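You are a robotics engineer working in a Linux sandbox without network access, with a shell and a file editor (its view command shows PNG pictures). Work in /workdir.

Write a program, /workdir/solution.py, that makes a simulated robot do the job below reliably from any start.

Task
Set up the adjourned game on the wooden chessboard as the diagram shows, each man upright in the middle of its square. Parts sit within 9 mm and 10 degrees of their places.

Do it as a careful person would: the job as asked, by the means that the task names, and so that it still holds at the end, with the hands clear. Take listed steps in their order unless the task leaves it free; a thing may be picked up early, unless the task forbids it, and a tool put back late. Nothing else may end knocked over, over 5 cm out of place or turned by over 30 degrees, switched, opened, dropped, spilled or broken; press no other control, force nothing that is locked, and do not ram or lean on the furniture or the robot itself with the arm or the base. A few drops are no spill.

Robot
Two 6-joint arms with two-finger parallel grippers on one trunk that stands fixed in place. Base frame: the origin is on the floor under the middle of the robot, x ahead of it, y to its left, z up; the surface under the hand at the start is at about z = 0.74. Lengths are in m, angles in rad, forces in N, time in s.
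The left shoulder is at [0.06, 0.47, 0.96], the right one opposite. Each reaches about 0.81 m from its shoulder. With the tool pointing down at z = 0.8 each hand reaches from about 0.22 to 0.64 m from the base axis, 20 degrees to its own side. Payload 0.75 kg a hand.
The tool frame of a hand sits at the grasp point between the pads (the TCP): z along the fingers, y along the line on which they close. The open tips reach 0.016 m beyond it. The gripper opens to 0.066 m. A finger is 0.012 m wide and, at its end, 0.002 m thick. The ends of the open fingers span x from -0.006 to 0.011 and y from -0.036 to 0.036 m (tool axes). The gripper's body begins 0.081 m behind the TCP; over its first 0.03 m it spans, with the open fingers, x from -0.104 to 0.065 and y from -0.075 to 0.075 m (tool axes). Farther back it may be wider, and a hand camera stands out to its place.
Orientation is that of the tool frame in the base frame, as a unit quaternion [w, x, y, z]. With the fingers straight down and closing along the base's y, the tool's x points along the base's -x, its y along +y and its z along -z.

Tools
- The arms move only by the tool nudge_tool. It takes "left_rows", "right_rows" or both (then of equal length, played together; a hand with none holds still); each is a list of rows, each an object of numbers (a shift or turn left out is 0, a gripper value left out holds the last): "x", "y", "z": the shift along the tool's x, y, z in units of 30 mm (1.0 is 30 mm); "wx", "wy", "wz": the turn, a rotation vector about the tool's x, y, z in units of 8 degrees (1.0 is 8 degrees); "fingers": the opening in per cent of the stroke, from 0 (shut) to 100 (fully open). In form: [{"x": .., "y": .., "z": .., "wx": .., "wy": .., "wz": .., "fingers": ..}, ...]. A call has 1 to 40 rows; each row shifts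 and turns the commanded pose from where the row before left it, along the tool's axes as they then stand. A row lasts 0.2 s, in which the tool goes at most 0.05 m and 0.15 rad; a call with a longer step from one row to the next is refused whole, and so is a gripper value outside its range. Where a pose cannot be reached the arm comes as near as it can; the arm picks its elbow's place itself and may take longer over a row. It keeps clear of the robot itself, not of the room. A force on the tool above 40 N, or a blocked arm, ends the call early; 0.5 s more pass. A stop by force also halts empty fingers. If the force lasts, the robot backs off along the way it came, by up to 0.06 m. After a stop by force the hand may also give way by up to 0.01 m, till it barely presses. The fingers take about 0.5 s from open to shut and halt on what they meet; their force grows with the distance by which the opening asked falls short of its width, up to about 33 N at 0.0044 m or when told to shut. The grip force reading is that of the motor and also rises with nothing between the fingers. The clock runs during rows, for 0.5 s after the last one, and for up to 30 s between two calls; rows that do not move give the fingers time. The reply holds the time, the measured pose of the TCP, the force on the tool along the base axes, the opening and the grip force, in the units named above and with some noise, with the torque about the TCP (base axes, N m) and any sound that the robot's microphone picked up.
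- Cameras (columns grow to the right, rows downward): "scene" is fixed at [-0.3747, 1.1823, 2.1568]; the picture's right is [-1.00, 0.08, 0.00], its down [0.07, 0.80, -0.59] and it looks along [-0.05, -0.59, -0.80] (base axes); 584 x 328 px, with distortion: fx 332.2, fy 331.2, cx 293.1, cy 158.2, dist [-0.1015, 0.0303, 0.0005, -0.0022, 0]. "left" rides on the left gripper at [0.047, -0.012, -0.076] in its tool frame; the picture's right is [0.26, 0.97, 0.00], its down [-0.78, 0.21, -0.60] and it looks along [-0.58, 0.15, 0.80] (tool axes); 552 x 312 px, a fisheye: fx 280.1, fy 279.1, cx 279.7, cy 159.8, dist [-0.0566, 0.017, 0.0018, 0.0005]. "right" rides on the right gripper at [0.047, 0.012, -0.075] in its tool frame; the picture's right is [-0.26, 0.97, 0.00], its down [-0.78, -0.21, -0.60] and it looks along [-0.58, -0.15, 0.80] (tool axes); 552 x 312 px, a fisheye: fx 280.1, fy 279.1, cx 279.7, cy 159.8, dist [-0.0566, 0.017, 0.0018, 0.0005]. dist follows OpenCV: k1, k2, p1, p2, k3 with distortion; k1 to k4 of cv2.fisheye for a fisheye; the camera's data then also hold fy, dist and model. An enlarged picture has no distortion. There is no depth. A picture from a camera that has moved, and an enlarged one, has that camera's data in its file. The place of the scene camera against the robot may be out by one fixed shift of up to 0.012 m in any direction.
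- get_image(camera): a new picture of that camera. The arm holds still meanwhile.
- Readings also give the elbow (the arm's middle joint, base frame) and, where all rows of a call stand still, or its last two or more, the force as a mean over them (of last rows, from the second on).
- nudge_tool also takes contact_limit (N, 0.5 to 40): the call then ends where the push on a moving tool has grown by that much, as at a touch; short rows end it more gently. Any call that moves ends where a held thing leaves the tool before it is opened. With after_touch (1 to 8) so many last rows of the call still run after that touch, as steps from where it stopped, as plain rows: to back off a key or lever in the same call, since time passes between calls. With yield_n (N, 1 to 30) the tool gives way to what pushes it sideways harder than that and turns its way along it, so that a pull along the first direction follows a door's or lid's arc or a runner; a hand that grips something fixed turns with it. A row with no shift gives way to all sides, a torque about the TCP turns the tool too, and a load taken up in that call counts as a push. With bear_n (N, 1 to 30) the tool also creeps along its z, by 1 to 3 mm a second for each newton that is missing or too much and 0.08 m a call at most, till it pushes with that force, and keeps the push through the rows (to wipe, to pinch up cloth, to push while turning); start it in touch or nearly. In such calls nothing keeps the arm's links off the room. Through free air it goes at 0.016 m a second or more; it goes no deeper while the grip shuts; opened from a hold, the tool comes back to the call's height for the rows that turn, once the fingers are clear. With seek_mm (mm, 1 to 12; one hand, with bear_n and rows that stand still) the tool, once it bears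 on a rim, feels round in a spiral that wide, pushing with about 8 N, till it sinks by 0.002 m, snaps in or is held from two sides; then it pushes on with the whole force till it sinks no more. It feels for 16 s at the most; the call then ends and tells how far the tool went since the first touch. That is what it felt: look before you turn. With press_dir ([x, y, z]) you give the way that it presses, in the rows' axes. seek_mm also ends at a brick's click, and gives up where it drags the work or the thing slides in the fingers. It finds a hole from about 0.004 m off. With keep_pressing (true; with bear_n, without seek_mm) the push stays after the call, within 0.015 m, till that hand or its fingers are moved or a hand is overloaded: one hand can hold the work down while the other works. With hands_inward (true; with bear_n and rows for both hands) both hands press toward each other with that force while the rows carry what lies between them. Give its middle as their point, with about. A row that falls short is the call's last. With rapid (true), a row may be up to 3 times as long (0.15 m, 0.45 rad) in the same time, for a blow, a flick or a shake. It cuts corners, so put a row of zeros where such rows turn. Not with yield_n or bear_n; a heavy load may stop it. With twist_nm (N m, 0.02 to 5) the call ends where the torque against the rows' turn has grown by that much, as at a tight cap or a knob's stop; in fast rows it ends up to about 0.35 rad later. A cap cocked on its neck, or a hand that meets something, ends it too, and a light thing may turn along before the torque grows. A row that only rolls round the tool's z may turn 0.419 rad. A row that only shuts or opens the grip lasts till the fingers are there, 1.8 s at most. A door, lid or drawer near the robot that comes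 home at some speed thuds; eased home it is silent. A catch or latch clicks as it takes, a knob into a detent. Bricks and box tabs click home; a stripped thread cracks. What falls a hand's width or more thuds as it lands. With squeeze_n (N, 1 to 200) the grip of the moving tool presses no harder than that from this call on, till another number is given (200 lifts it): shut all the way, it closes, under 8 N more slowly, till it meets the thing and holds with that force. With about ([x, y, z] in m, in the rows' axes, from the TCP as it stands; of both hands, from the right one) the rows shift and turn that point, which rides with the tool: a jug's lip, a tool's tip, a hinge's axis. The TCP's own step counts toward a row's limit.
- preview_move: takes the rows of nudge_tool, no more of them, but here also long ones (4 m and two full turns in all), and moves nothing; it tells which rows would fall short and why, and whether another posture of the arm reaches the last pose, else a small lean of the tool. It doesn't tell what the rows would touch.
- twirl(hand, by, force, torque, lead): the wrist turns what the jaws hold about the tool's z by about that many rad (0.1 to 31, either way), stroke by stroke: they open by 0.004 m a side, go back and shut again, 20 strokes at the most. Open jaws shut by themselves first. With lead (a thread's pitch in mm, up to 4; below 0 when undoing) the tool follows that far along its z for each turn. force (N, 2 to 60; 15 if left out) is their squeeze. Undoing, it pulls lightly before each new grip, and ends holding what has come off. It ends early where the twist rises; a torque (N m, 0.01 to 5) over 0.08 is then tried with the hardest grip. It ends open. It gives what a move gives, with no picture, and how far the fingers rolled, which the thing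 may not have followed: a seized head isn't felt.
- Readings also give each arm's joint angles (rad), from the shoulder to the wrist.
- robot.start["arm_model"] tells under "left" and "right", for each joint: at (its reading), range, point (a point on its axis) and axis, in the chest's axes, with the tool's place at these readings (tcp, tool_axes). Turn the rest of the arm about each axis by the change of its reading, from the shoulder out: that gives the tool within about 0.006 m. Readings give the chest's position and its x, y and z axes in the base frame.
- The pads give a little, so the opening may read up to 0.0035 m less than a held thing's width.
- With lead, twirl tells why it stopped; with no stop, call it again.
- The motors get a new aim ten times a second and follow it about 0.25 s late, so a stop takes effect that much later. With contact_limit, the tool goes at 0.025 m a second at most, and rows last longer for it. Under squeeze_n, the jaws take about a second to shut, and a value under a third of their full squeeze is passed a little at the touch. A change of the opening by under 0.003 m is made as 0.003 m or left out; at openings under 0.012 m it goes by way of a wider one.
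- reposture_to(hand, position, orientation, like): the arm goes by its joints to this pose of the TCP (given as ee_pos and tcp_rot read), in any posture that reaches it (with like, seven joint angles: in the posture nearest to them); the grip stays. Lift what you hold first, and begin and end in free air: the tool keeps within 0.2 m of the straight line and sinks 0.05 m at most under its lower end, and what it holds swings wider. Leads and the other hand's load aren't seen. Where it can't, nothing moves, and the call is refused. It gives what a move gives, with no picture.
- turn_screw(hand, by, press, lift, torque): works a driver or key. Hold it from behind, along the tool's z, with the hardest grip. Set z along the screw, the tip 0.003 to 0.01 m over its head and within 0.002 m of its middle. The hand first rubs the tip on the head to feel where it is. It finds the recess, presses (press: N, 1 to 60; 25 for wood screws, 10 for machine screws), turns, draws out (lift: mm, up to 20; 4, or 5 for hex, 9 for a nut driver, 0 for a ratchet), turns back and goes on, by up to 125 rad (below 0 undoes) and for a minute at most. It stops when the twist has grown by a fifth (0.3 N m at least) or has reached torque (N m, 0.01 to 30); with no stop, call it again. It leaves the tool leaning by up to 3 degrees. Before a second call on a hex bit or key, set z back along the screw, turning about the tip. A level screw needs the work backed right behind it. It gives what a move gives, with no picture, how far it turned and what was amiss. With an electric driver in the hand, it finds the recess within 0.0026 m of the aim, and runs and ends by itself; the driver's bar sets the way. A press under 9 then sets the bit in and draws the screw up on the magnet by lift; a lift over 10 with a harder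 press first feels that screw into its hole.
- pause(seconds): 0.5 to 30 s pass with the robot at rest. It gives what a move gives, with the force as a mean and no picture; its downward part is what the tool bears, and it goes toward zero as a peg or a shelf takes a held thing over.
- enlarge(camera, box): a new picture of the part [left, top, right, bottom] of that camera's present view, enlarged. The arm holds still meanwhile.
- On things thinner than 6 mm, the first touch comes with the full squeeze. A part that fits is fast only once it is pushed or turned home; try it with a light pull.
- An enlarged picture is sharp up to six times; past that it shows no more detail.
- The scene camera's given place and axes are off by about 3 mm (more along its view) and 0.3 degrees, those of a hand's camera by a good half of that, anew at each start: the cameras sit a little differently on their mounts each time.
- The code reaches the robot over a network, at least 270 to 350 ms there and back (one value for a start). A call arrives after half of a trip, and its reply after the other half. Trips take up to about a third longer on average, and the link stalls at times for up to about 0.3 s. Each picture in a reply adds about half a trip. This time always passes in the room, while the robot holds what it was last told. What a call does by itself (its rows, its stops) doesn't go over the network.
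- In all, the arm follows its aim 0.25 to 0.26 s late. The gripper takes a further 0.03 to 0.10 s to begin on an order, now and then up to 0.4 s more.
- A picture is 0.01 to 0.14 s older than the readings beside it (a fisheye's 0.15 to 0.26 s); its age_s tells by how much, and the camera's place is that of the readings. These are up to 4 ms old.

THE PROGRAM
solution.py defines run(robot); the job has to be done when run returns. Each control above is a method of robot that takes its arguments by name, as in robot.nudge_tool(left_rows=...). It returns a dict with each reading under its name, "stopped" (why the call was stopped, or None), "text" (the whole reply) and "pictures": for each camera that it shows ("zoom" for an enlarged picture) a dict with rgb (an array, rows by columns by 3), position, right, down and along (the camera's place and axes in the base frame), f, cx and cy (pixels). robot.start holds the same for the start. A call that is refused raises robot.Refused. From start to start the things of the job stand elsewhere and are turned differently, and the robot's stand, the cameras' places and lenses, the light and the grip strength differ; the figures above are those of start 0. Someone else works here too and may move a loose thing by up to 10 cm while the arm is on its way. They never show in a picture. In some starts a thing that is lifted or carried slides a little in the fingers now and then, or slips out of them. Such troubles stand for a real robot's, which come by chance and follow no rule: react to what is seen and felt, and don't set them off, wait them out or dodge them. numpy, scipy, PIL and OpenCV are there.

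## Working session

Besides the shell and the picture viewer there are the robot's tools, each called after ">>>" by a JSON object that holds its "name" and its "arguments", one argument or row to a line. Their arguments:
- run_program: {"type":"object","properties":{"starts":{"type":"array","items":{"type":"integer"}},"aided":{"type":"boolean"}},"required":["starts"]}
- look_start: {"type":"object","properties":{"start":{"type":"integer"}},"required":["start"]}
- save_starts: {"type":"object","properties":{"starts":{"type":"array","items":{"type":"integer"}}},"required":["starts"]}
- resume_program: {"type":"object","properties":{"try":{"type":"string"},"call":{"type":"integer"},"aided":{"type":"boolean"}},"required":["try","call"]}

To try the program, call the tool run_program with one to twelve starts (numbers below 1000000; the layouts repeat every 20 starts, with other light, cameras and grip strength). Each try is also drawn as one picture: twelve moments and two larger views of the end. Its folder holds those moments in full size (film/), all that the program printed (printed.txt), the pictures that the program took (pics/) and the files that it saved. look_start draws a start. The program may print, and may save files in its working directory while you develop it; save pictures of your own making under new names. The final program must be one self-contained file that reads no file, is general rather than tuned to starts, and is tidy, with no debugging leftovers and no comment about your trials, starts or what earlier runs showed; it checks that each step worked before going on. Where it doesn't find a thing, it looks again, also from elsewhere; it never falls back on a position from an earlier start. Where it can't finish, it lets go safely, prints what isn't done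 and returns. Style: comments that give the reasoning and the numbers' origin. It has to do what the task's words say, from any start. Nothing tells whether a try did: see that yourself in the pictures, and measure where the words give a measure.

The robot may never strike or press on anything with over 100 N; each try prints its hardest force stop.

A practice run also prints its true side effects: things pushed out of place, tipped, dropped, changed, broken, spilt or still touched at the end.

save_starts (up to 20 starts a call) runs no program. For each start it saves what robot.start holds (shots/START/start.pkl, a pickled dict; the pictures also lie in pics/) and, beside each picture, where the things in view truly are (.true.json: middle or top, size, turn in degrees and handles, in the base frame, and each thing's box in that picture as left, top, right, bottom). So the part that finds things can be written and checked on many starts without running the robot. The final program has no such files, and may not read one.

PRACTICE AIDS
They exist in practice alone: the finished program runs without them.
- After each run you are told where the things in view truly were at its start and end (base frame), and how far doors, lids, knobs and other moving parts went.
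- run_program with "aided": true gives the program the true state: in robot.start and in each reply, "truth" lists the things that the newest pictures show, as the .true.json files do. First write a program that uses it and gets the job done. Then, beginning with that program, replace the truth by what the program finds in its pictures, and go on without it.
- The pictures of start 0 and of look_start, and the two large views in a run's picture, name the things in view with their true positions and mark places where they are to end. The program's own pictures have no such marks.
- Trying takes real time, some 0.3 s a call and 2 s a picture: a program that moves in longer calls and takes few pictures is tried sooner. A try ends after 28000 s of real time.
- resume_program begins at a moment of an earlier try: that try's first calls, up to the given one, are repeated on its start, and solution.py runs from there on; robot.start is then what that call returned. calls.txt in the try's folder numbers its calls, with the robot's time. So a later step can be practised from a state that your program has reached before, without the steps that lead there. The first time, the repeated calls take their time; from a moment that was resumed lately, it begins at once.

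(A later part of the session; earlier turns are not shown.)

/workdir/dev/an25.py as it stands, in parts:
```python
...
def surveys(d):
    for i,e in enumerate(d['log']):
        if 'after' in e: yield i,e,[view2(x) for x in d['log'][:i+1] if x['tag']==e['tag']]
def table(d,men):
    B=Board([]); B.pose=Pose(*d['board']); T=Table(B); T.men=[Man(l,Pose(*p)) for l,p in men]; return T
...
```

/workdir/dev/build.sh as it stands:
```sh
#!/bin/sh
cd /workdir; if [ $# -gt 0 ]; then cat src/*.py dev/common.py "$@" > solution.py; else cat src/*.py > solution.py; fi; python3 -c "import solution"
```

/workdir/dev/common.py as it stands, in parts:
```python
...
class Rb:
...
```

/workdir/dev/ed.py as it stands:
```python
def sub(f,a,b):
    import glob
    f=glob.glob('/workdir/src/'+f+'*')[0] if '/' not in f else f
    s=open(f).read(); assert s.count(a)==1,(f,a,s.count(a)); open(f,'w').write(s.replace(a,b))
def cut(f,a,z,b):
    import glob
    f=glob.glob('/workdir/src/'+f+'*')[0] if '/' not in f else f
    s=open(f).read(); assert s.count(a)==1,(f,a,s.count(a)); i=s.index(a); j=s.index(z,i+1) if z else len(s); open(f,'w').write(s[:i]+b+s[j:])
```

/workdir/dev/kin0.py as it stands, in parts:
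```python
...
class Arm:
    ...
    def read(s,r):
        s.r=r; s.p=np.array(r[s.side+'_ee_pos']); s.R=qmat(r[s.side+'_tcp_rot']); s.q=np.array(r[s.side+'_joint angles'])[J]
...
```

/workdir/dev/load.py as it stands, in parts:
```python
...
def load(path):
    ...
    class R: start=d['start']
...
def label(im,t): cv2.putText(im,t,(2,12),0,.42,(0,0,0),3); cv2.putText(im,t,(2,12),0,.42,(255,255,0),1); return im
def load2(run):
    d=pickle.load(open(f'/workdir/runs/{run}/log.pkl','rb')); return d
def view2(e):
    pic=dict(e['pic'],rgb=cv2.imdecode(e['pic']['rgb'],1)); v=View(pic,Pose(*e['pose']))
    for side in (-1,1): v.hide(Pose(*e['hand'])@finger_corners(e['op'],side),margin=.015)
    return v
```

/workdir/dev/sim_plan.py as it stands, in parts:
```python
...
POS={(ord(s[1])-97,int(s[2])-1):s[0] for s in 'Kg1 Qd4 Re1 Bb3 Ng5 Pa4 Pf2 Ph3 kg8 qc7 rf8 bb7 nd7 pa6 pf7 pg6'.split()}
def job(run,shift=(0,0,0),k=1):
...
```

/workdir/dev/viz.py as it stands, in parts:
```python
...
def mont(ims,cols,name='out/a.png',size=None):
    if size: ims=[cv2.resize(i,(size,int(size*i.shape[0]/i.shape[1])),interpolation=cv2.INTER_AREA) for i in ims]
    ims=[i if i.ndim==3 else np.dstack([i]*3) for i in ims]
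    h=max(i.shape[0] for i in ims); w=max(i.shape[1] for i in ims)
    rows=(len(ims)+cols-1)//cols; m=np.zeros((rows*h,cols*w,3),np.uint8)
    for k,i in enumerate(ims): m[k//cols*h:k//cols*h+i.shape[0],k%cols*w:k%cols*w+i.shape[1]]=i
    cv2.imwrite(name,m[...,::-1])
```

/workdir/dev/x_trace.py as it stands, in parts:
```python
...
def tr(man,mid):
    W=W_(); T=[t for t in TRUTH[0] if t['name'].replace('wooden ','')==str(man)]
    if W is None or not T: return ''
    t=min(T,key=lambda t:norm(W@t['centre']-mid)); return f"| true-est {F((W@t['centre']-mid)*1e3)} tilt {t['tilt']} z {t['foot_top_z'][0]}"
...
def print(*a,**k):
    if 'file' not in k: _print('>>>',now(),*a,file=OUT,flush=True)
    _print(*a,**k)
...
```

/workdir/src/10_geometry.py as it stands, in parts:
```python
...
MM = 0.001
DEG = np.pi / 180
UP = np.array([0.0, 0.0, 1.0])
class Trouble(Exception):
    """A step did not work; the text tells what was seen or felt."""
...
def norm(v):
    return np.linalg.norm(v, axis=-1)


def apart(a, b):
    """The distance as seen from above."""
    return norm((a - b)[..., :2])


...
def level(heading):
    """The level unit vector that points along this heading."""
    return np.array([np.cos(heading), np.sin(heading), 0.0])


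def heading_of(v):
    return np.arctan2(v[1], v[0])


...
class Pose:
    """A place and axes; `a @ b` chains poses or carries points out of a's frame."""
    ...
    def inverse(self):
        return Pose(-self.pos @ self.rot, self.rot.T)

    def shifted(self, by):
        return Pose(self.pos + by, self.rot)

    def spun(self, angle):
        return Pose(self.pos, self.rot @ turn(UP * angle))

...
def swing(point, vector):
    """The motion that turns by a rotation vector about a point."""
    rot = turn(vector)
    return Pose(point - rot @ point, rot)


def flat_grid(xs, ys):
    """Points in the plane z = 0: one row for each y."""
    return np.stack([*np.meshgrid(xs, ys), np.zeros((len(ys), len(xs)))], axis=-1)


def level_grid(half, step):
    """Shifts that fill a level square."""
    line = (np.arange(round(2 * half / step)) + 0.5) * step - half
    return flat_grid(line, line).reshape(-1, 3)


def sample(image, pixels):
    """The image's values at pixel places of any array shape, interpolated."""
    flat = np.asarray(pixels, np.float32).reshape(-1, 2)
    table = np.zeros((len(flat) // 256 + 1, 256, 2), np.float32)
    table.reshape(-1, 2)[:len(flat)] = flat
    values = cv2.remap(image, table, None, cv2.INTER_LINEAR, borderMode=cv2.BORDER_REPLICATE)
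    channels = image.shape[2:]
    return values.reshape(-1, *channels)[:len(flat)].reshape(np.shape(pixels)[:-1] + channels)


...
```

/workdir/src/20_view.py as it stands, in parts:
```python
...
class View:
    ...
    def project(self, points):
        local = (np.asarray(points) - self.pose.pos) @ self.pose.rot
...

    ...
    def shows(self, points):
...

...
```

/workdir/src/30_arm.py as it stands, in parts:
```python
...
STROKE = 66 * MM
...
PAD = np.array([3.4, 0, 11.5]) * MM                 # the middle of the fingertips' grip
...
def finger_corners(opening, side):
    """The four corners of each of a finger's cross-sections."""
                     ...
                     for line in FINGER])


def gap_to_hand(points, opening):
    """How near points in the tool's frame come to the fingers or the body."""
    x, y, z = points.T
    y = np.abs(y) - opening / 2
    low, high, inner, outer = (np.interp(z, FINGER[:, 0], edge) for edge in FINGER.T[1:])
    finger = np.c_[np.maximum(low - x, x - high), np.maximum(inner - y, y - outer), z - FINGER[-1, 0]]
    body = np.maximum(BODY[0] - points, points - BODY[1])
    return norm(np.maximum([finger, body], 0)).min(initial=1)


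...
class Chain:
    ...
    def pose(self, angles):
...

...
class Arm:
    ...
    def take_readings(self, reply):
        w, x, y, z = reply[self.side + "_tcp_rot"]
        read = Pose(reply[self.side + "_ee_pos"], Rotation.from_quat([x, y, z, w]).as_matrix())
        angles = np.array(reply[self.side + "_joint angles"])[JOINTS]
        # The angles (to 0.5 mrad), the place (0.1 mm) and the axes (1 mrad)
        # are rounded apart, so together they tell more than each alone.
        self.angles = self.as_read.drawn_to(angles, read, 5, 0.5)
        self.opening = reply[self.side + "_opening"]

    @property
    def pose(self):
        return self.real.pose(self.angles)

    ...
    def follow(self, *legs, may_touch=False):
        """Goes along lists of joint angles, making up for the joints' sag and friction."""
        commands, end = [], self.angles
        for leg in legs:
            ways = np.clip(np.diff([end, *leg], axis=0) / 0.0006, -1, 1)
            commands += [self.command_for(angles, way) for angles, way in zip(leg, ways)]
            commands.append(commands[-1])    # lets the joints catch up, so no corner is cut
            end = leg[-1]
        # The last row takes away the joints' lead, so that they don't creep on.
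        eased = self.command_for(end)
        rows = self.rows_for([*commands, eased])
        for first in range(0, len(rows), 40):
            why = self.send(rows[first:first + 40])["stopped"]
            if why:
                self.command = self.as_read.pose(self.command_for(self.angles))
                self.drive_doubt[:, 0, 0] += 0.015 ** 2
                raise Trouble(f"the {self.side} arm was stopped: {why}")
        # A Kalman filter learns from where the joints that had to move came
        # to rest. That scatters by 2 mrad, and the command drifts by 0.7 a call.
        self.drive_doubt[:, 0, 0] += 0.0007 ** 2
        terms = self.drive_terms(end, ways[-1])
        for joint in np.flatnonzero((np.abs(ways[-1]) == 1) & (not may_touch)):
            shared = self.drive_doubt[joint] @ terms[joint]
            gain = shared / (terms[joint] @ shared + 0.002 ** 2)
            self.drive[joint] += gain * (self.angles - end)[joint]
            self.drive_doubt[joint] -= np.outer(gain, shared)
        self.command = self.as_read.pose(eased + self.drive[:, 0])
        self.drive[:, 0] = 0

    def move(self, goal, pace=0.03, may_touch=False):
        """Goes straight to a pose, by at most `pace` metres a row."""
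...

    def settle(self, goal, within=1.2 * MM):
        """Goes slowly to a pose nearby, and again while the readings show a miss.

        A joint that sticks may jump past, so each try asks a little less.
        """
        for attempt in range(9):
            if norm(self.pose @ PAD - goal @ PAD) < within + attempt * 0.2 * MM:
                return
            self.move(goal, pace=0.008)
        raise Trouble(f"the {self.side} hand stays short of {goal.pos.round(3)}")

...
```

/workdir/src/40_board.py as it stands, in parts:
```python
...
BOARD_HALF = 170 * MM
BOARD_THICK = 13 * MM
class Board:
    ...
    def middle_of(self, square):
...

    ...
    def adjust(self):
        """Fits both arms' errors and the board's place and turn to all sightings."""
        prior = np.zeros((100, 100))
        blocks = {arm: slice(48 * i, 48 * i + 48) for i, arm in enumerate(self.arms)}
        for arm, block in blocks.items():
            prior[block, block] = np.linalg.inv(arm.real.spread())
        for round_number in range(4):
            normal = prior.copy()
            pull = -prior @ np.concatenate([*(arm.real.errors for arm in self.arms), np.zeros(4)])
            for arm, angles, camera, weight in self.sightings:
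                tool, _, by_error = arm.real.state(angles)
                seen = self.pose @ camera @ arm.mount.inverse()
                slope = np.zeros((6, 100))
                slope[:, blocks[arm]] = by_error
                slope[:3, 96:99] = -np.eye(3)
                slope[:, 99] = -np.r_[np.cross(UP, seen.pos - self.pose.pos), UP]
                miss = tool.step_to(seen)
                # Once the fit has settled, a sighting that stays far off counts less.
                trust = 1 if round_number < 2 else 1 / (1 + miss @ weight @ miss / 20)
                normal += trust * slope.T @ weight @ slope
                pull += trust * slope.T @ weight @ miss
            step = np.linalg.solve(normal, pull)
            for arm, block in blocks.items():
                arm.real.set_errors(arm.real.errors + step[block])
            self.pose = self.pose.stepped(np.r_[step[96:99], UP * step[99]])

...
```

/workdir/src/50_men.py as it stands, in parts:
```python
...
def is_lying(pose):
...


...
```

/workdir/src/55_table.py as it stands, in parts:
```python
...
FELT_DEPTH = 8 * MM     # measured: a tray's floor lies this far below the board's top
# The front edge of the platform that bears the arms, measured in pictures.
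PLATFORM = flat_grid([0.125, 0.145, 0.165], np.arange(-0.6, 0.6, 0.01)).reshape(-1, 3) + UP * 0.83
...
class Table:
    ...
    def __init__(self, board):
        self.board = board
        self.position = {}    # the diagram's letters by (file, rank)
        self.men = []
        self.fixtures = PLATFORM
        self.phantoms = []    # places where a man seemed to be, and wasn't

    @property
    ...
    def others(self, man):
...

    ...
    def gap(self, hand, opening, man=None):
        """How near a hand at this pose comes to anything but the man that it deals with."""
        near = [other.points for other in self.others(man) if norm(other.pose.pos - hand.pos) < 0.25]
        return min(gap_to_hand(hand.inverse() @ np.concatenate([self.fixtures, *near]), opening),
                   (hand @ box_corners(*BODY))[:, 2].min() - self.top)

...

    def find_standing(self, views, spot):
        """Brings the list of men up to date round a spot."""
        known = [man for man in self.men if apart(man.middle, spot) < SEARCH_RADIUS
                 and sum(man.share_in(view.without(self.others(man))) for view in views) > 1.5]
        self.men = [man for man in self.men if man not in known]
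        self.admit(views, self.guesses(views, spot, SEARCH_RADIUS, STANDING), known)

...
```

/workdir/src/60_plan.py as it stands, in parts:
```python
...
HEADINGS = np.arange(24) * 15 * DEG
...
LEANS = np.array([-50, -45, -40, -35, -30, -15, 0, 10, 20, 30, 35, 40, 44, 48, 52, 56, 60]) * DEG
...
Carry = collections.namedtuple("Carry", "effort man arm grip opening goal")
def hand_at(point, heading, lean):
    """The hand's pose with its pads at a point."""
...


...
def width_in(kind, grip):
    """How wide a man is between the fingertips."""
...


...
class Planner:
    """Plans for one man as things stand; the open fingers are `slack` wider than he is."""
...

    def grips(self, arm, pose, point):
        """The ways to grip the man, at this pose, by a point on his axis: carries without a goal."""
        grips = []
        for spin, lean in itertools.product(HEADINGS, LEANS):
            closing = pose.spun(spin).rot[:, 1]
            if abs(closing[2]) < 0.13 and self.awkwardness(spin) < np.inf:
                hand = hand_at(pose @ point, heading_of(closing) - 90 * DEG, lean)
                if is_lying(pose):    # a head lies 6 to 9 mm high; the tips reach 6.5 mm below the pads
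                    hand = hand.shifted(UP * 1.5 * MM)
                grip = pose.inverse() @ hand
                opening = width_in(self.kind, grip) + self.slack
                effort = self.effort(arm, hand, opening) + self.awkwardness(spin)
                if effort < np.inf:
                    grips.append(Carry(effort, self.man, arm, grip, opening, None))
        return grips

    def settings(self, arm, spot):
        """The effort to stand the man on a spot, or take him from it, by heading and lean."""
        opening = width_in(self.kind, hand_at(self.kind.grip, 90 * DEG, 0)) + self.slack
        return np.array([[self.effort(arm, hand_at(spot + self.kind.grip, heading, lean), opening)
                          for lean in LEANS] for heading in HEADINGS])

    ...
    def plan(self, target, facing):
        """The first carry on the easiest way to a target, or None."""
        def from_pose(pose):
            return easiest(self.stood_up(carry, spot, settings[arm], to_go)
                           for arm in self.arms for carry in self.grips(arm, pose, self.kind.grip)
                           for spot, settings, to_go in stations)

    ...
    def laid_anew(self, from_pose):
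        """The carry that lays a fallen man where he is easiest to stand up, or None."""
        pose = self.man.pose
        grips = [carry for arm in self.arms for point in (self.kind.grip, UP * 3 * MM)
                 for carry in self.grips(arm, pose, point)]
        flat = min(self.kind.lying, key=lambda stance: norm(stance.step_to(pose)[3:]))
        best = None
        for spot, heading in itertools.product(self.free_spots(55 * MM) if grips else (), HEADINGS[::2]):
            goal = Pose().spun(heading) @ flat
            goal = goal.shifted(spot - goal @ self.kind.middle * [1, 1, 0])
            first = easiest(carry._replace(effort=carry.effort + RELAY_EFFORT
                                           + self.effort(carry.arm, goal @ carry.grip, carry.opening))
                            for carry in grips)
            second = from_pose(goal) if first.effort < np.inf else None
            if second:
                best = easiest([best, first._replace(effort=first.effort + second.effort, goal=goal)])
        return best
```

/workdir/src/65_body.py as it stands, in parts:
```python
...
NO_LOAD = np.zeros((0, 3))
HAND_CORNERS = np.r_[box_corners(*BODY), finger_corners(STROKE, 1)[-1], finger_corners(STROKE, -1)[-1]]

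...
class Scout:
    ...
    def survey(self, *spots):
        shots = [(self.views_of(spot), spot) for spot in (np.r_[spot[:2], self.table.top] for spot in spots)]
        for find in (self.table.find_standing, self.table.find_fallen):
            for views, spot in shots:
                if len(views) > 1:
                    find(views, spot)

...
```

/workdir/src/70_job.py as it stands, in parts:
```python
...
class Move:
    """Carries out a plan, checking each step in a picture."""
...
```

View /workdir/out/a.png

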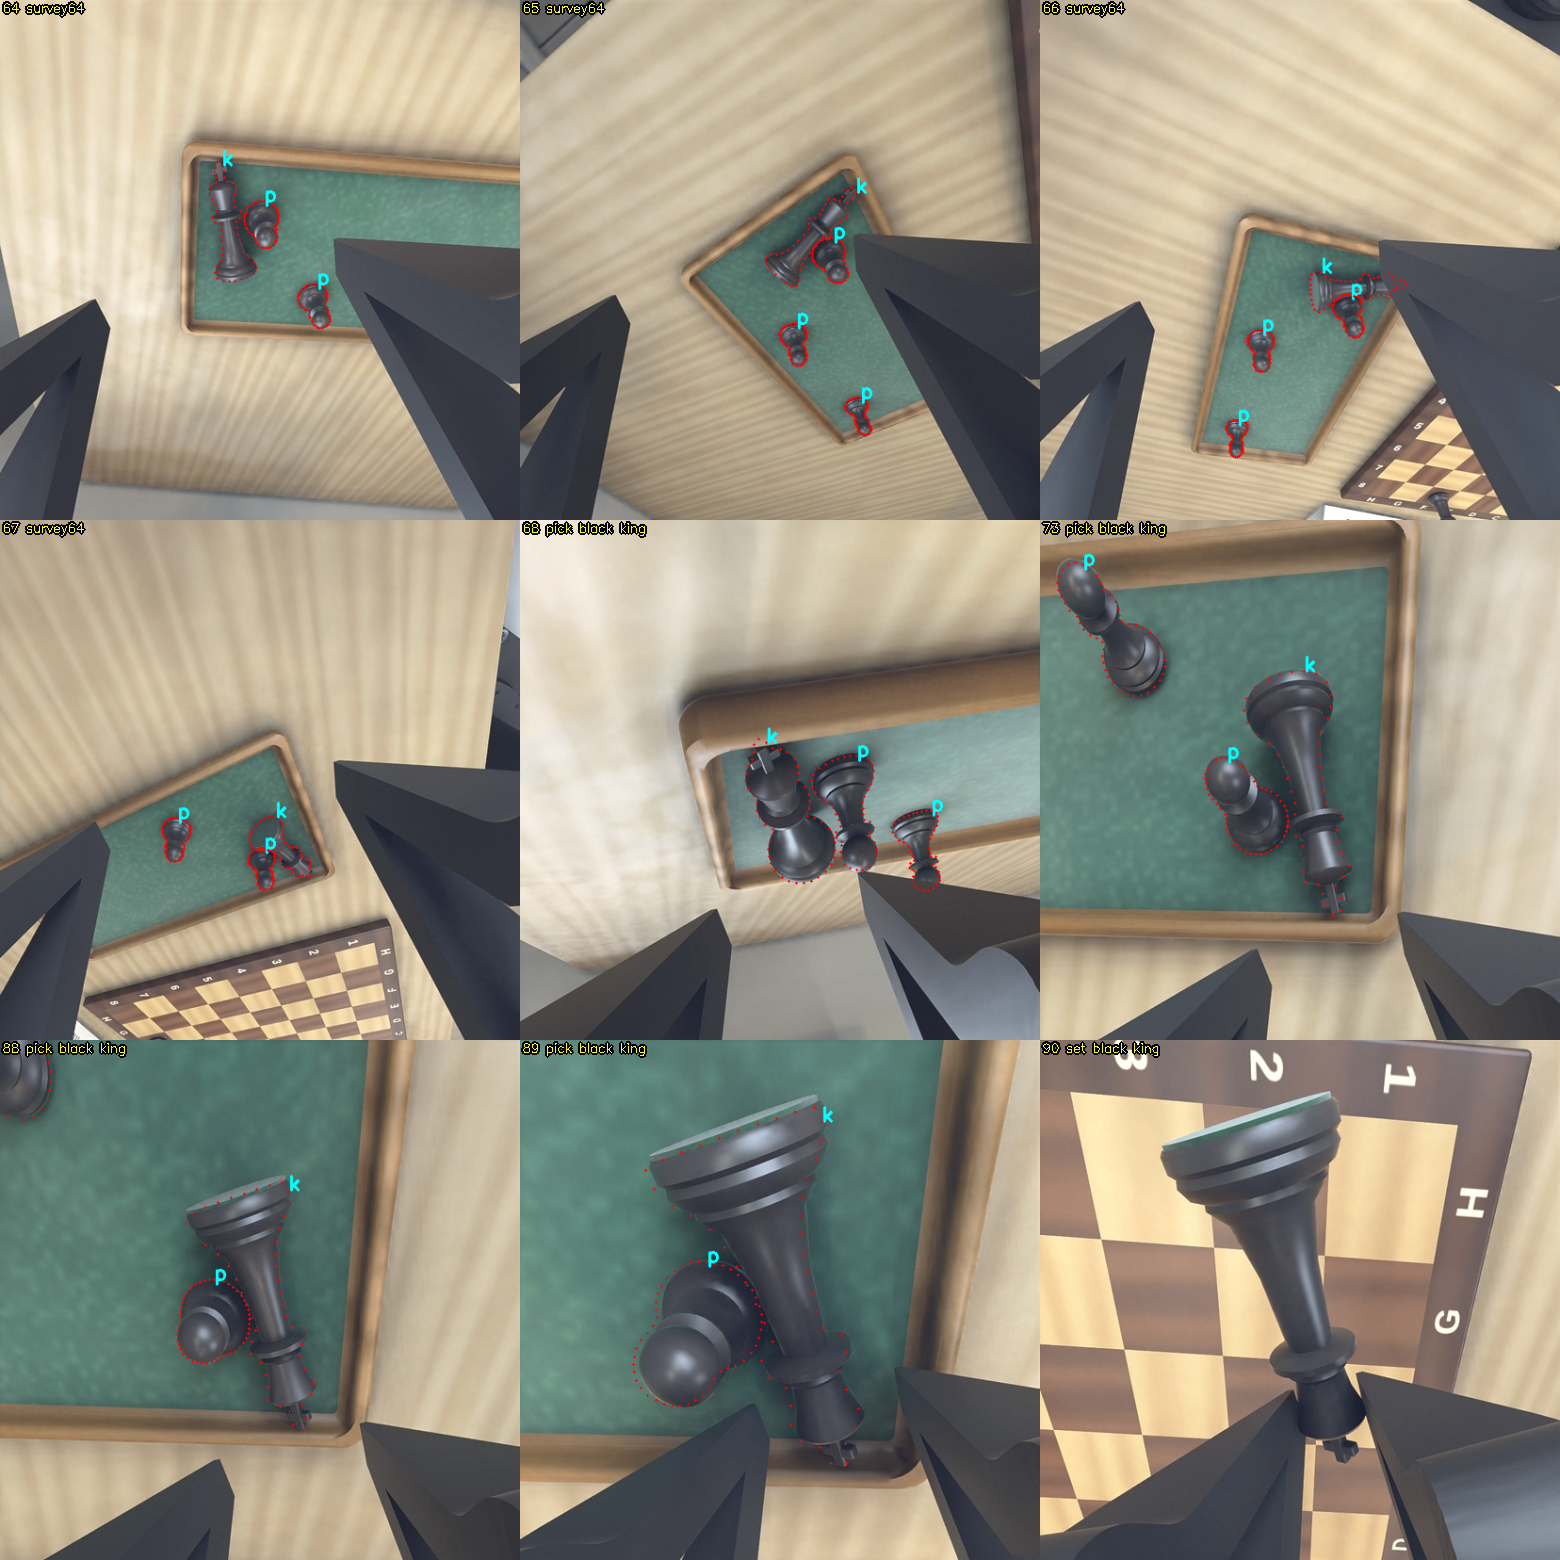

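```bash
cd /workdir && cat > dev/calls.py <<'E'
import pickle,sys,numpy as np,re
d=pickle.load(open('/workdir/runs/'+sys.argv[1]+'/log.pkl','rb')); C=d['calls']
f=lambda a:' '.join('%.0f'%x for x in np.asarray(a)*1e3)
for i,c in [(i,c) for i,c in enumerate(C) if float(sys.argv[2])<=c['t']<=float(sys.argv[3])][:40]:
    if 'goal' in c: print(c['t'],c['side'][0],'mm',f(c['miss']),'op',c['op'],'F',c['force'],*(['step',f(c['last']),'err',f(c['q']-c['goal'])] if len(sys.argv)>4 else []))
    else: print(c['t'],c['side'][0],'fingers',c['op'],c['grip'])
E
python3 dev/calls.py 014_start10 440 480; python3 dev/calls.py 014_start10 525 550; python3 - <<'E'
import pickle
d=pickle.load(open('/workdir/runs/014_start10/log.pkl','rb'))
print({t['name'] for e in d['log'] for t in e['truth']})
for i in (25,30,31,32,33,34,64,68,73,78,83,88,98):
    print(i,[(t['centre'],t['size'],t['yaw']) for t in d['log'][i]['truth'] if 'tray' in t['name']])
E
```

```text
456.5 r mm 1 -2 -0 op 0.066 F [0.1, 0.1, -0.3]
458.8 r fingers 0.032 0.0
462.6 r mm 2 1 5 op 0.032 F [-3.2, -1.5, 3.7]
464.1 r mm 2 1 5 op 0.0322 F [-1.1, 0.0, 5.9]
465.8 r mm 2 1 5 op 0.032 F [-1.8, 0.4, 6.5]
467.3 r mm 2 1 4 op 0.0322 F [-1.4, 0.7, 9.3]
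468.8 r mm 2 1 4 op 0.0322 F [-2.2, 0.1, 10.2]
470.3 r mm 2 1 4 op 0.0322 F [-3.8, -1.7, 11.9]
471.8 r mm 2 1 4 op 0.0322 F [-2.6, -0.7, 12.6]
473.3 r mm 3 1 4 op 0.0322 F [-0.8, 1.2, 16.4]
474.9 r mm 3 1 4 op 0.0322 F [0.5, 2.3, 14.1]
476.1 r fingers 0.0322 0.5
478.3 r mm -2 -3 -10 op 0.032 F [1.5, 1.4, -0.8]
527.7 r mm -2 -1 -3 op 0.066 F [0.1, -0.4, -0.9]
529.9 r fingers 0.032 0.0
533.7 r mm -0 4 6 op 0.0326 F [-2.8, 0.5, 8.4]
535.1 r mm 0 4 6 op 0.0326 F [-4.9, 0.8, 14.2]
536.6 r mm 2 3 3 op 0.0319 F [-2.0, 2.1, 10.1]
538.1 r mm 3 3 2 op 0.032 F [0.2, 2.7, 9.6]
539.5 r mm 3 3 2 op 0.0318 F [1.0, 3.0, 9.6]
541.2 r mm 3 2 2 op 0.0319 F [1.8, 3.7, 9.7]
542.7 r mm 3 2 2 op 0.0314 F [0.6, 1.9, 8.5]
544.2 r mm 3 2 2 op 0.0314 F [0.2, 2.6, 10.3]
545.7 r mm 3 2 2 op 0.0314 F [2.9, 3.9, 10.9]
546.7 r fingers 0.0314 0.0
548.8 r mm -4 -7 -8 op 0.032 F [1.3, 1.5, -0.1]
{'white wooden bishop', 'black wooden knight', 'black wooden bishop', 'black wooden pawn', 'black wooden king', 'white wooden pawn', 'black wooden rook', 'wooden chessboard', 'white wooden rook', 'white wooden queen', 'white wooden king', 'white wooden knight', 'black wooden queen'}
25 []
30 []
31 []
32 []
33 []
34 []
64 []
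68 []
73 []
78 []
83 []
88 []
98 []
```

```bash
cd /workdir && cat > dev/an30.py <<'E'
exec(open('dev/an25.py').read())
F=[]
for r in sorted(glob.glob('runs/01[124]_*')):
    d=load2(r[5:]); F+=[(c['force'][2],r[5:],c['t'],c['tag']) for c in d['calls'] if not c['tag'].startswith('set')]
F.sort(); print(len(F),np.percentile([f[0] for f in F],[0,1,50,99,99.5])); print([f for f in F if not(f[1]=='014_start10' and 440<f[2]<720)][-6:])
ims=[]
for run in ('014_start10','014_start6','014_start9'):
  d=load2(run); top=d['board'][0][2]
  for i,e,V in list(itertools.islice(surveys(d),2)):
    g=flat_grid(*[np.arange(-100,101)*2*MM]*2)+np.r_[e['spot'][:2],top-FELT_DEPTH]
    M=0
    for v in V:
        c=np.log(sample(v.rgb,v.project(g))+20); gr=(c[...,1]-np.maximum(c[...,0],c[...,2]-.05)); M=M+((gr>.1)&v.shows(g))
    m=cv2.morphologyEx(np.uint8(M>0),cv2.MORPH_OPEN,np.ones((3,3)))
    c=max(cv2.findContours(m,0,1)[0],key=cv2.contourArea); R=cv2.minAreaRect(c); print(run,np.array(R[1])*2,R[2])
    P=Pose(g[0,0]+np.r_[R[0],0]*2*MM).spun(R[2]*DEG); h=np.array(R[1])*MM
    if run=='014_start10':
      for v in V[:3:2]+([view2(d['log'][k]) for k in (68,73)] if ims else []):
        im=np.ascontiguousarray(v.rgb.astype(np.uint8))
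        for grow,z,col in((0,0,(255,0,0)),(0,.012,(0,0,255)),(.007,.012,(255,255,0))):
            C=np.array([[1,1],[1,-1],[-1,-1],[-1,1],[1,1]])*(h+grow); L=np.concatenate([np.linspace(a,b,80) for a,b in zip(C,C[1:])])
            for q in v.project(P@np.c_[L,z+0*L[:,0]]): 
                if abs(q).max()<2000: cv2.circle(im,tuple(np.rint(q).astype(int)),1,col,-1)
        ims.append(cv2.resize(im,(520,520)))
mont(ims,3)
E
python3 dev/an30.py
```

```text
2358 [-3.0 -2.4 -0.5 10.2 14.1]
[(1.9, '012_start7', 802.8, 'survey127'), (2.0, '012_start14', 957.6, 'survey134'), (2.2, '012_start10', 987.6, 'survey141'), (2.3, '012_start4', 10.6, 'cal'), (2.5, '012_start14', 599.4, 'pick white pawn'), (9.4, '014_start10', 757.9, 'pick black king')]
014_start10 [ 230.1  110.2] 6.483074188232422
014_start10 [ 229.5  109.9] 5.931527137756348
014_start6 [ 230.4  110.2] 5.09211540222168
014_start6 [ 229.0  109.7] 1.6846843957901
014_start9 [ 110.4  229.8] 74.62374877929688
014_start9 [ 229.0  109.2] 5.000644207000732
```

View /workdir/out/a.png

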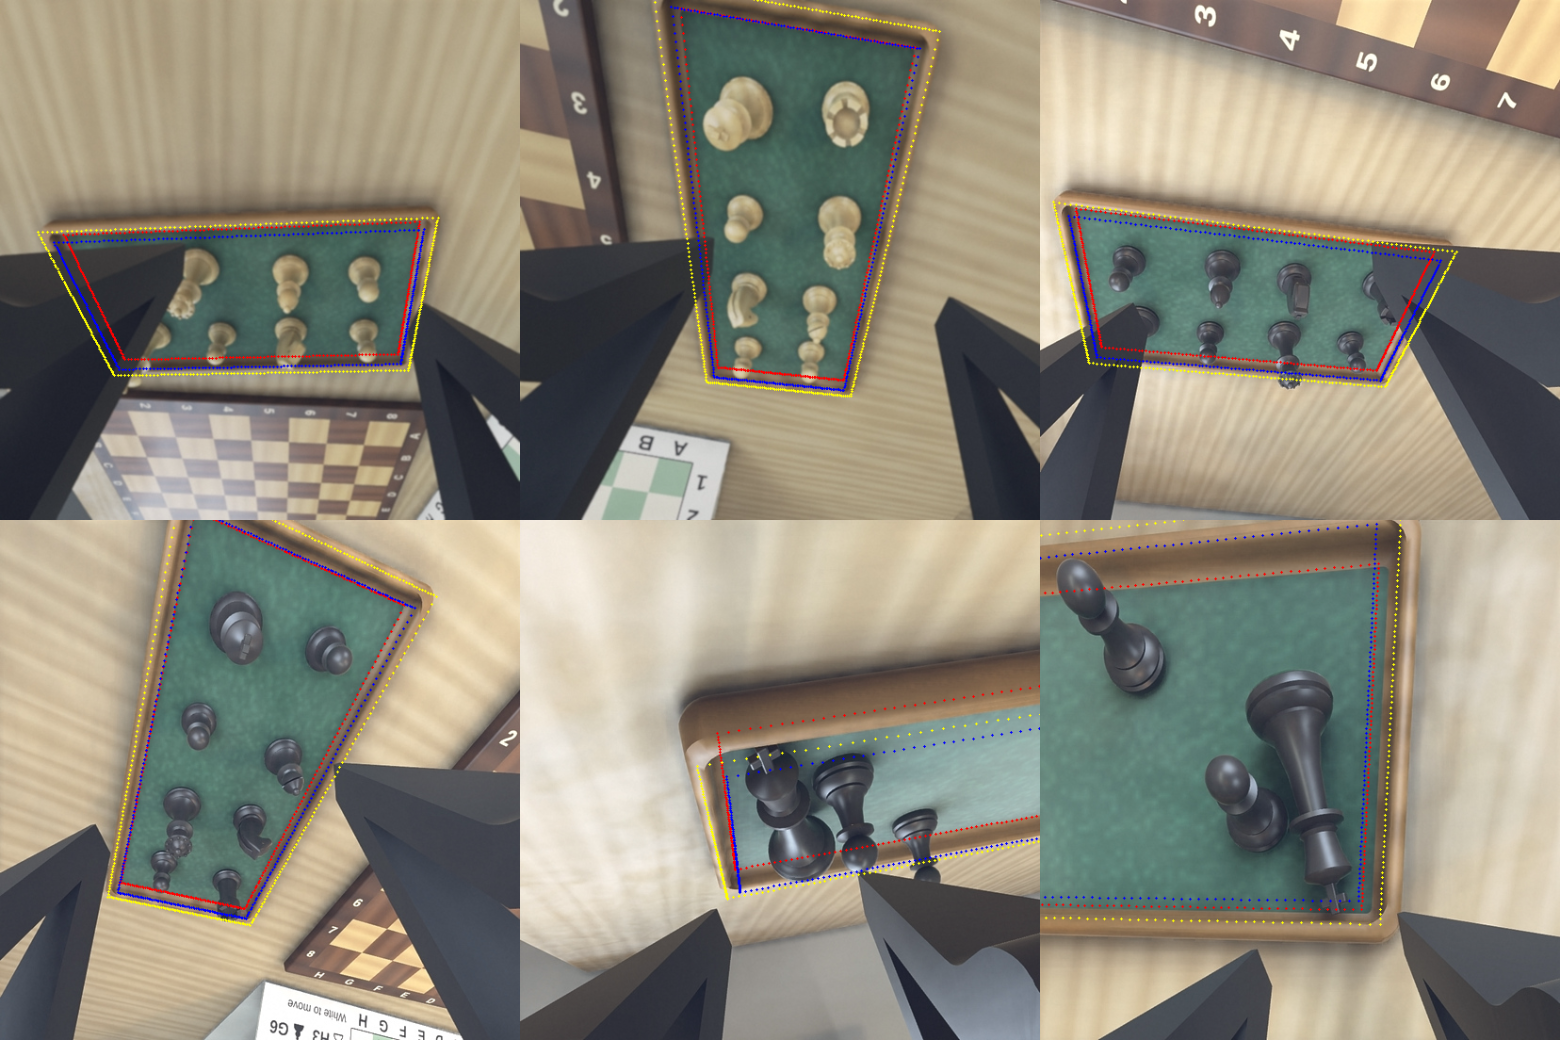

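```bash
cd /workdir && python3 dev/calls.py 014_start10 395 420 1;  python3 dev/calls.py 014_start10 750 845; grep -h PLAN runs/014_start{6,8,9}/notes.txt | awk '{print $3,$4,$5,$7,$(NF-6),$(NF-5),$(NF-3),$(NF-2),$NF}' | paste - - - | column -t
```

```text
395.2 r mm -0 0 1 op 0.0313 F [1.1, -0.2, -1.1] step -12 23 -8 -27 -13 22 err 3 -2 5 -14 1 17
397.8 r fingers 0.0143 14.6
400.1 r mm -209 -249 -9 op 0.0 F [0.9, -0.1, 2.0] step -3 65 -107 63 13 -115 err -5 -785 1406 -1192 -247 2124
401.5 r fingers 0.032 0.1
404.2 r mm -0 0 -1 op 0.032 F [-0.6, 0.3, -0.6] step -19 19 -48 117 65 -6 err 3 4 -2 -3 4 -2
405.4 r fingers 0.066 0.1
409.2 r mm -2 1 -2 op 0.066 F [1.2, 0.2, -0.5] step -15 -26 32 4 -17 -111 err -0 -1 10 9 -11 1
413.4 r mm 0 1 0 op 0.066 F [2.3, -0.5, -0.9] step -24 2 -3 10 1 -110 err 1 2 -4 4 4 -4
417.2 r mm -0 0 0 op 0.066 F [0.5, -1.0, -0.9] step -11 24 -34 4 17 -111 err -1 0 -1 3 2 1
752.0 r mm -1 -1 -3 op 0.066 F [0.9, 0.8, -1.1]
754.2 r fingers 0.032 0.0
757.9 r mm -0 -1 3 op 0.0328 F [-3.0, -1.1, 9.4]
759.4 r mm -0 -1 -1 op 0.0319 F [-1.2, -0.3, 0.5]
761.9 r fingers 0.0144 14.0
765.6 r mm 0 1 -3 op 0.0144 F [-0.2, 0.3, -1.5]
768.8 r mm -2 -2 -5 op 0.0144 F [-0.7, -0.9, -0.6]
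771.2 r mm -1 0 -3 op 0.0144 F [1.4, 0.9, -1.3]
772.7 r mm 2 1 1 op 0.0144 F [1.9, 1.2, -0.5]
774.2 r mm -1 -2 -3 op 0.0144 F [0.1, 0.3, -0.7]
775.8 r mm 1 0 1 op 0.0144 F [2.3, 3.1, -0.7]
777.5 r mm 2 1 3 op 0.0144 F [0.1, -1.0, 2.1]
779.0 r mm 1 1 2 op 0.0144 F [1.6, 2.6, 0.0]
780.6 r mm -1 -1 -2 op 0.0144 F [1.6, 0.9, -0.7]
782.4 r mm 1 -0 2 op 0.0144 F [-1.1, -1.7, -0.3]
784.4 r mm 1 0 2 op 0.0143 F [1.3, 1.4, -0.2]
785.7 r fingers 0.0323 0.0
787.7 r mm 1 2 2 op 0.0323 F [1.4, 2.6, -0.2]
812.2 r mm -4 -2 -5 op 0.0323 F [-1.1, 0.2, -1.3]
813.3 r fingers 0.0323 0.0
817.0 r mm -0 -1 -2 op 0.0323 F [1.8, 3.3, -0.9]
818.5 r mm -0 1 -0 op 0.0323 F [2.3, 3.7, -1.6]
821.1 r fingers 0.0143 13.2
829.3 r mm 2 -3 -3 op 0.0143 F [-2.9, -0.7, -0.6]
832.3 r mm -1 0 -2 op 0.0143 F [2.7, -0.1, -1.0]
834.8 r mm -2 1 -5 op 0.0143 F [1.3, 0.5, -1.5]
836.3 r mm 0 1 3 op 0.0143 F [-2.3, -0.8, -0.3]
837.8 r mm -1 0 -2 op 0.0143 F [-4.3, -1.9, -0.6]
839.3 r mm -0 1 -1 op 0.0143 F [0.9, -1.3, -1.1]
841.1 r mm 0 1 1 op 0.0143 F [-0.3, -0.2, 0.1]
842.4 r fingers 0.0323 0.0
844.5 r mm 1 -1 2 op 0.0323 F [-2.4, -1.0, 0.3]bash: column: command not found
```

```bash
cd /workdir && python3 - <<'E'
exec(open('/workdir/dev/ed.py').read())
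sub('10','''def sample(image, pixels):''','''def rectangle(half_x, half_y):
    """Points 3 mm apart along the sides of a level rectangle."""
    corners = flat_grid([-half_x, half_x], [-half_y, half_y]).reshape(4, 3)[[0, 1, 3, 2, 0]]
    return np.concatenate([np.linspace(a, b, int(norm(b - a) / (3 * MM)))
                           for a, b in zip(corners, corners[1:])])


def sample(image, pixels):''')
sub('30','''        self.opening = reply[self.side + "_opening"]
''','''        self.opening = reply[self.side + "_opening"]
        # Friction shows mostly in the level forces; upward it feigns 2.5 N at most.
        self.touches = reply[self.side + "_contact_force"][2] > 4
''')
sub('30','(not may_touch)):','(not (may_touch or self.touches))):')
cut('30','''        A joint that sticks may jump past''','''        raise Trouble(f"the {self.side} hand stays''','''        A joint that sticks may jump past, so each try asks a little less. A
        hand that rests on something is not pushed on.
        """
        for attempt in range(9):
            allowed = 2.5 * MM if self.touches else within + attempt * 0.2 * MM
            if norm(self.pose @ PAD - goal @ PAD) < allowed:
                return
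            if self.touches and attempt > 1:
                break
            self.move(goal, pace=0.008)
''')
sub('30','''def gap_to_hand(''','''def tip_corners(opening):
    return np.r_[finger_corners(opening, 1)[-1], finger_corners(opening, -1)[-1]]


def gap_to_hand(''')
sub('65','finger_corners(STROKE, 1)[-1], finger_corners(STROKE, -1)[-1]]','tip_corners(STROKE)]')
sub('55','''# The front edge''','''# Measured: the felt is 230 x 110 mm, and the rim round it 6 mm thick and 10 mm high.
FELT_HALF = np.array([115, 55]) * MM
RIM = np.r_[rectangle(*FELT_HALF), rectangle(*FELT_HALF + 6 * MM)] + UP * 10 * MM
BOARD_SIDES = rectangle(BOARD_HALF, BOARD_HALF) - UP * 3 * MM
# The front edge''')
sub('55','''        self.fixtures = PLATFORM
''','''        self.fixtures = PLATFORM
        self.trays = []       # their poses
''')
sub('55','''        return min(gap_to_hand(hand.inverse() @ np.concatenate([self.fixtures, *near]), opening),''',
'''        if hand.pos[2] < self.top + 40 * MM:
            near += [self.board.pose @ BOARD_SIDES, *(tray @ RIM for tray in self.trays)]
        return min(gap_to_hand(hand.inverse() @ np.concatenate([self.fixtures, *near]), opening),''')
sub('55','''    def find_standing(''','''    def find_trays(self, views, spot):
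        """Notes the trays that are wholly in sight, by their green felt."""
        floor = spot - UP * FELT_DEPTH + level_grid(0.25, 2 * MM)
        felt = np.zeros(len(floor), np.uint8)
        for view in views:
            red, green, blue = np.log(sample(view.rgb, view.project(floor)) + 20).T
            felt |= (green > red + 0.1) & (green > blue + 0.05) & view.shows(floor)
        felt = cv2.medianBlur(felt.reshape(250, 250), 3)
        for patch in cv2.findContours(felt, cv2.RETR_EXTERNAL, cv2.CHAIN_APPROX_NONE)[0]:
            middle, size, angle = cv2.minAreaRect(patch)
            if np.allclose([max(size) * MM, min(size) * MM], FELT_HALF, atol=4 * MM):
                tray = Pose(floor[0] + np.r_[middle, 0] * 2 * MM).spun((angle + 90 * np.argmax(size)) * DEG)
                self.trays = [tray] + [other for other in self.trays if apart(other.pos, tray.pos) > 0.12]

    def find_standing(''')
sub('65','for find in (self.table.find_standing,','for find in (self.table.find_trays, self.table.find_standing,')
cut('60','''    def grips(self''','''    def settings(''','''    def grips(self, arm, pose, point, rolled=True):
        """The ways to grip the man, at this pose, by a point on his axis: carries without a goal.

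        Rolled round a lying man by up to 30 degrees, one finger passes over a rim beside him.
        """
        grips = []
        floor = (pose @ self.kind.points)[:, 2].min()
        for spin, lean in itertools.product(HEADINGS, LEANS):
            closing = pose.spun(spin).rot[:, 1]
            awkwardness = self.awkwardness(spin) if point is self.kind.grip else 1
            if abs(closing[2]) > (0.55 if rolled else 0.13) or awkwardness == np.inf:
                continue
            heading = heading_of(closing) - 90 * DEG
            hand = (swing(pose @ point, level(heading) * np.arcsin(closing[2]))
                    @ hand_at(pose @ point, heading, lean))
            opening = width_in(self.kind, pose.inverse() @ hand) + self.slack
            # The tips reach 4.5 mm beyond the pads' middle; they can spare 3 mm of that.
            too_low = max(floor + MM - (hand @ tip_corners(opening))[:, 2].min(), 0)
            hand = hand.shifted(UP * too_low)
            effort = self.effort(arm, hand, opening) if too_low < 3 * MM else np.inf
            if effort < np.inf:
                effort += awkwardness + 3 * abs(closing[2])
                grips.append(Carry(effort, self.man, arm, pose.inverse() @ hand, opening, None))
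        return grips

''')
sub('60','''for arm in self.arms for carry in self.grips(arm, pose, self.kind.grip)
''','''for arm in self.arms
                           for carry in self.grips(arm, pose, self.kind.grip, pose is self.man.pose)
''')
sub('60','(self.kind.grip, UP * 3 * MM)','(self.kind.grip, UP * 3 * MM, UP * 6 * MM)')
E
cat > dev/x_drop.py <<'E'
RNG=[None]; ARMED=[False]; DROPS=[0]
_bo=Move.bring_over
def _b(s,goal):
    if RNG[0] is None: RNG[0]=np.random.default_rng(int(abs(s.man.pose.pos.sum())*1e6))
    ARMED[0]=DROPS[0]<6 and not is_lying(s.man.pose) and RNG[0].random()<0.33
    try: return _bo(s,goal)
    finally: ARMED[0]=False
Move.bring_over=_b
_nt=Rb.nudge_tool
def _n(s,**k):
    if not ARMED[0]: return _nt(s,**k)
    ARMED[0]=False; DROPS[0]+=1; (key,rows),=k.items(); i=int(RNG[0].integers(1,len(rows)-2)); rows=rows[:i+3]; rows[i]['fingers']=70.0
    _nt(s,**{key:rows}); r=dict(_nt(s,**{key:[{'fingers':0.0}]})); r['stopped']='TEST DROP'; return r
Rb.nudge_tool=_n
E
cat > dev/mc_plan.py <<'E'
exec(open('dev/sim_plan.py').read())
exec(open('dev/an25.py').read().split("\n",1)[1].split("if __name__")[0])
rng=np.random.default_rng(int(sys.argv[1])); runs=['014_start10','014_start6','014_start8','014_start9']; TR={}
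for it in range(int(sys.argv[2])):
    run=runs[it%4]; J=job(run); T=J.table
    if run not in TR:
        for i,e,V in itertools.islice(surveys(load2(run)),2): T.find_trays(V,e['spot'])
        TR[run]=T.trays; assert len(T.trays)==2
    T.trays=TR[run]
    order=sorted(POS,key=J.urgency)[::-1]; n=rng.integers(16); used=[]
    for sq in order[:n+1]:
        m=[m for m in T.men if m.letter==POS[sq] and m not in used][0]; used.append(m); m.pose=Pose(J.board.middle_of(sq))
    where=rng.choice(['board','tray','table'])
    while True:
        p=m.kind.lying[rng.integers(len(m.kind.lying))]; tr=T.trays[rng.integers(2)]
        c={'board':J.board.pose@np.r_[rng.uniform(-.15,.15,2),0],'tray':tr@np.r_[rng.uniform(-1,1,2)*FELT_HALF,0],'table':J.board.pose@np.r_[rng.uniform(-.18,.18),rng.uniform(-.3,.3),-BOARD_THICK]}[where]
        m.pose=p.shifted(c-p@m.kind.middle*[1,1,0]); X=m.points
        dt=min((np.abs(t.inverse()@X)[:,:2]-FELT_HALF).max(1).min() for t in T.trays); db=(np.abs(J.board.pose.inverse()@X)[:,:2].max(1)-BOARD_HALF).min()
        dm=min(norm(X[:,None]-o.points).min() for o in T.others(m)); inn=-(np.abs(tr.inverse()@X)[:,:2]-FELT_HALF).max()
        if min(apart(X,o.pose.pos).min()-o.kind.radius for o in T.others(m))<0: continue
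        if where=='tray' and 0<inn<.003 or where=='table' and 0<min(dt-.006,db)<.01 or where=='board' and (dm<.02 or n<2): break
    t=time.time(); pl=None
    for stage in (0,1):
      for slack in (16*MM,8*MM):
        pl=pl or Planner(J.arms,T,m,slack,[]).plan(J.board.middle_of(sq),0)
      if pl: break
      for s2 in order[n+1:]*(1-stage):
        o=[x for x in T.men if x.letter==POS[s2] and x not in used][0]; used.append(o); o.pose=Pose(J.board.middle_of(s2))
    print(run[4:],it,n,m.letter,where,m.middle[:2]*1e3,'%.0f'%(heading_of(m.pose.rot[:,2])/DEG),'stage',stage,'NONE' if not pl else '%.1f %s z%.0f slack %.0f roll %.0f'%(pl.effort,'relay' if is_lying(pl.goal) else 'up',(pl.grip@PAD)[2]*1e3,(pl.opening-width_in(m.kind,pl.grip))*1e3,np.arcsin((m.pose@pl.grip).rot[2,1])/DEG),'cpu %.0f'%(time.time()-t),flush=True)
E
dev/build.sh dev/x_trace.py dev/x_drop.py; export OMP_NUM_THREADS=1; (timeout 560 python3 dev/mc_plan.py 1 24 > /tmp/a.txt 2>&1 & timeout 560 python3 dev/mc_plan.py 2 24 > /tmp/b.txt 2>&1; wait; cat /tmp/a.txt /tmp/b.txt)
```

```text
start10 0 7 Q tray [ 471.0 -402.1] 40 stage 0 6.5 up z50 slack 16 roll -0 cpu 17
start6 1 7 k tray [ 423.1 -384.3] 30 stage 0 6.9 up z52 slack 16 roll -0 cpu 19
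Traceback (most recent call last):
  File "/workdir/dev/mc_plan.py", line 8, in <module>
    TR[run]=T.trays; assert len(T.trays)==2
                            ^^^^^^^^^^^^^^^
AssertionError
start10 0 13 P board [ 630.1 -180.0] 30 stage 0 13.8 relay z28 slack 16 roll -0 cpu 5
start6 1 8 R board [ 401.2 -157.6] 70 stage 0 10.2 relay z3 slack 16 roll 0 cpu 31
Traceback (most recent call last):
  File "/workdir/dev/mc_plan.py", line 8, in <module>
    TR[run]=T.trays; assert len(T.trays)==2
                            ^^^^^^^^^^^^^^^
AssertionError
```

```bash
cd /workdir && cat > dev/an31.py <<'E'
exec(open('dev/an25.py').read())
ims=[]
for r in sorted(glob.glob('runs/01[124]_*')):
  d=load2(r[5:]); top=d['board'][0][2]
  for i,e,V in list(itertools.islice(surveys(d),2)):
    g=np.r_[e['spot'][:2],top-FELT_DEPTH]+level_grid(.25,2*MM); M=0
    for v in V:
        c=np.log(sample(v.rgb,v.project(g))+20); M=M+((c[:,1]>c[:,0]+.1)&(c[:,1]>c[:,2]+.05)&v.shows(g))
    M=M.reshape(250,250); m=cv2.medianBlur(np.uint8(M>0),3)
    R=cv2.minAreaRect(max(cv2.findContours(m,0,1)[0],key=cv2.contourArea)); 
    G=g[M.ravel()>=min(2,M.max())]; c=np.concatenate([np.log(sample(v.rgb,v.project(G))+20)[v.shows(G)] for v in V]); c=np.median(c,axis=0)
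    ims.append(label(np.dstack([np.uint8(M*60)]*3),r[9:]+' %.0f %.0f  %.2f %.2f'%(*np.array(R[1])*2,c[1]-c[0],c[1]-c[2])))
mont(ims,7)
E
python3 dev/an31.py
```

```text
(no output)
```

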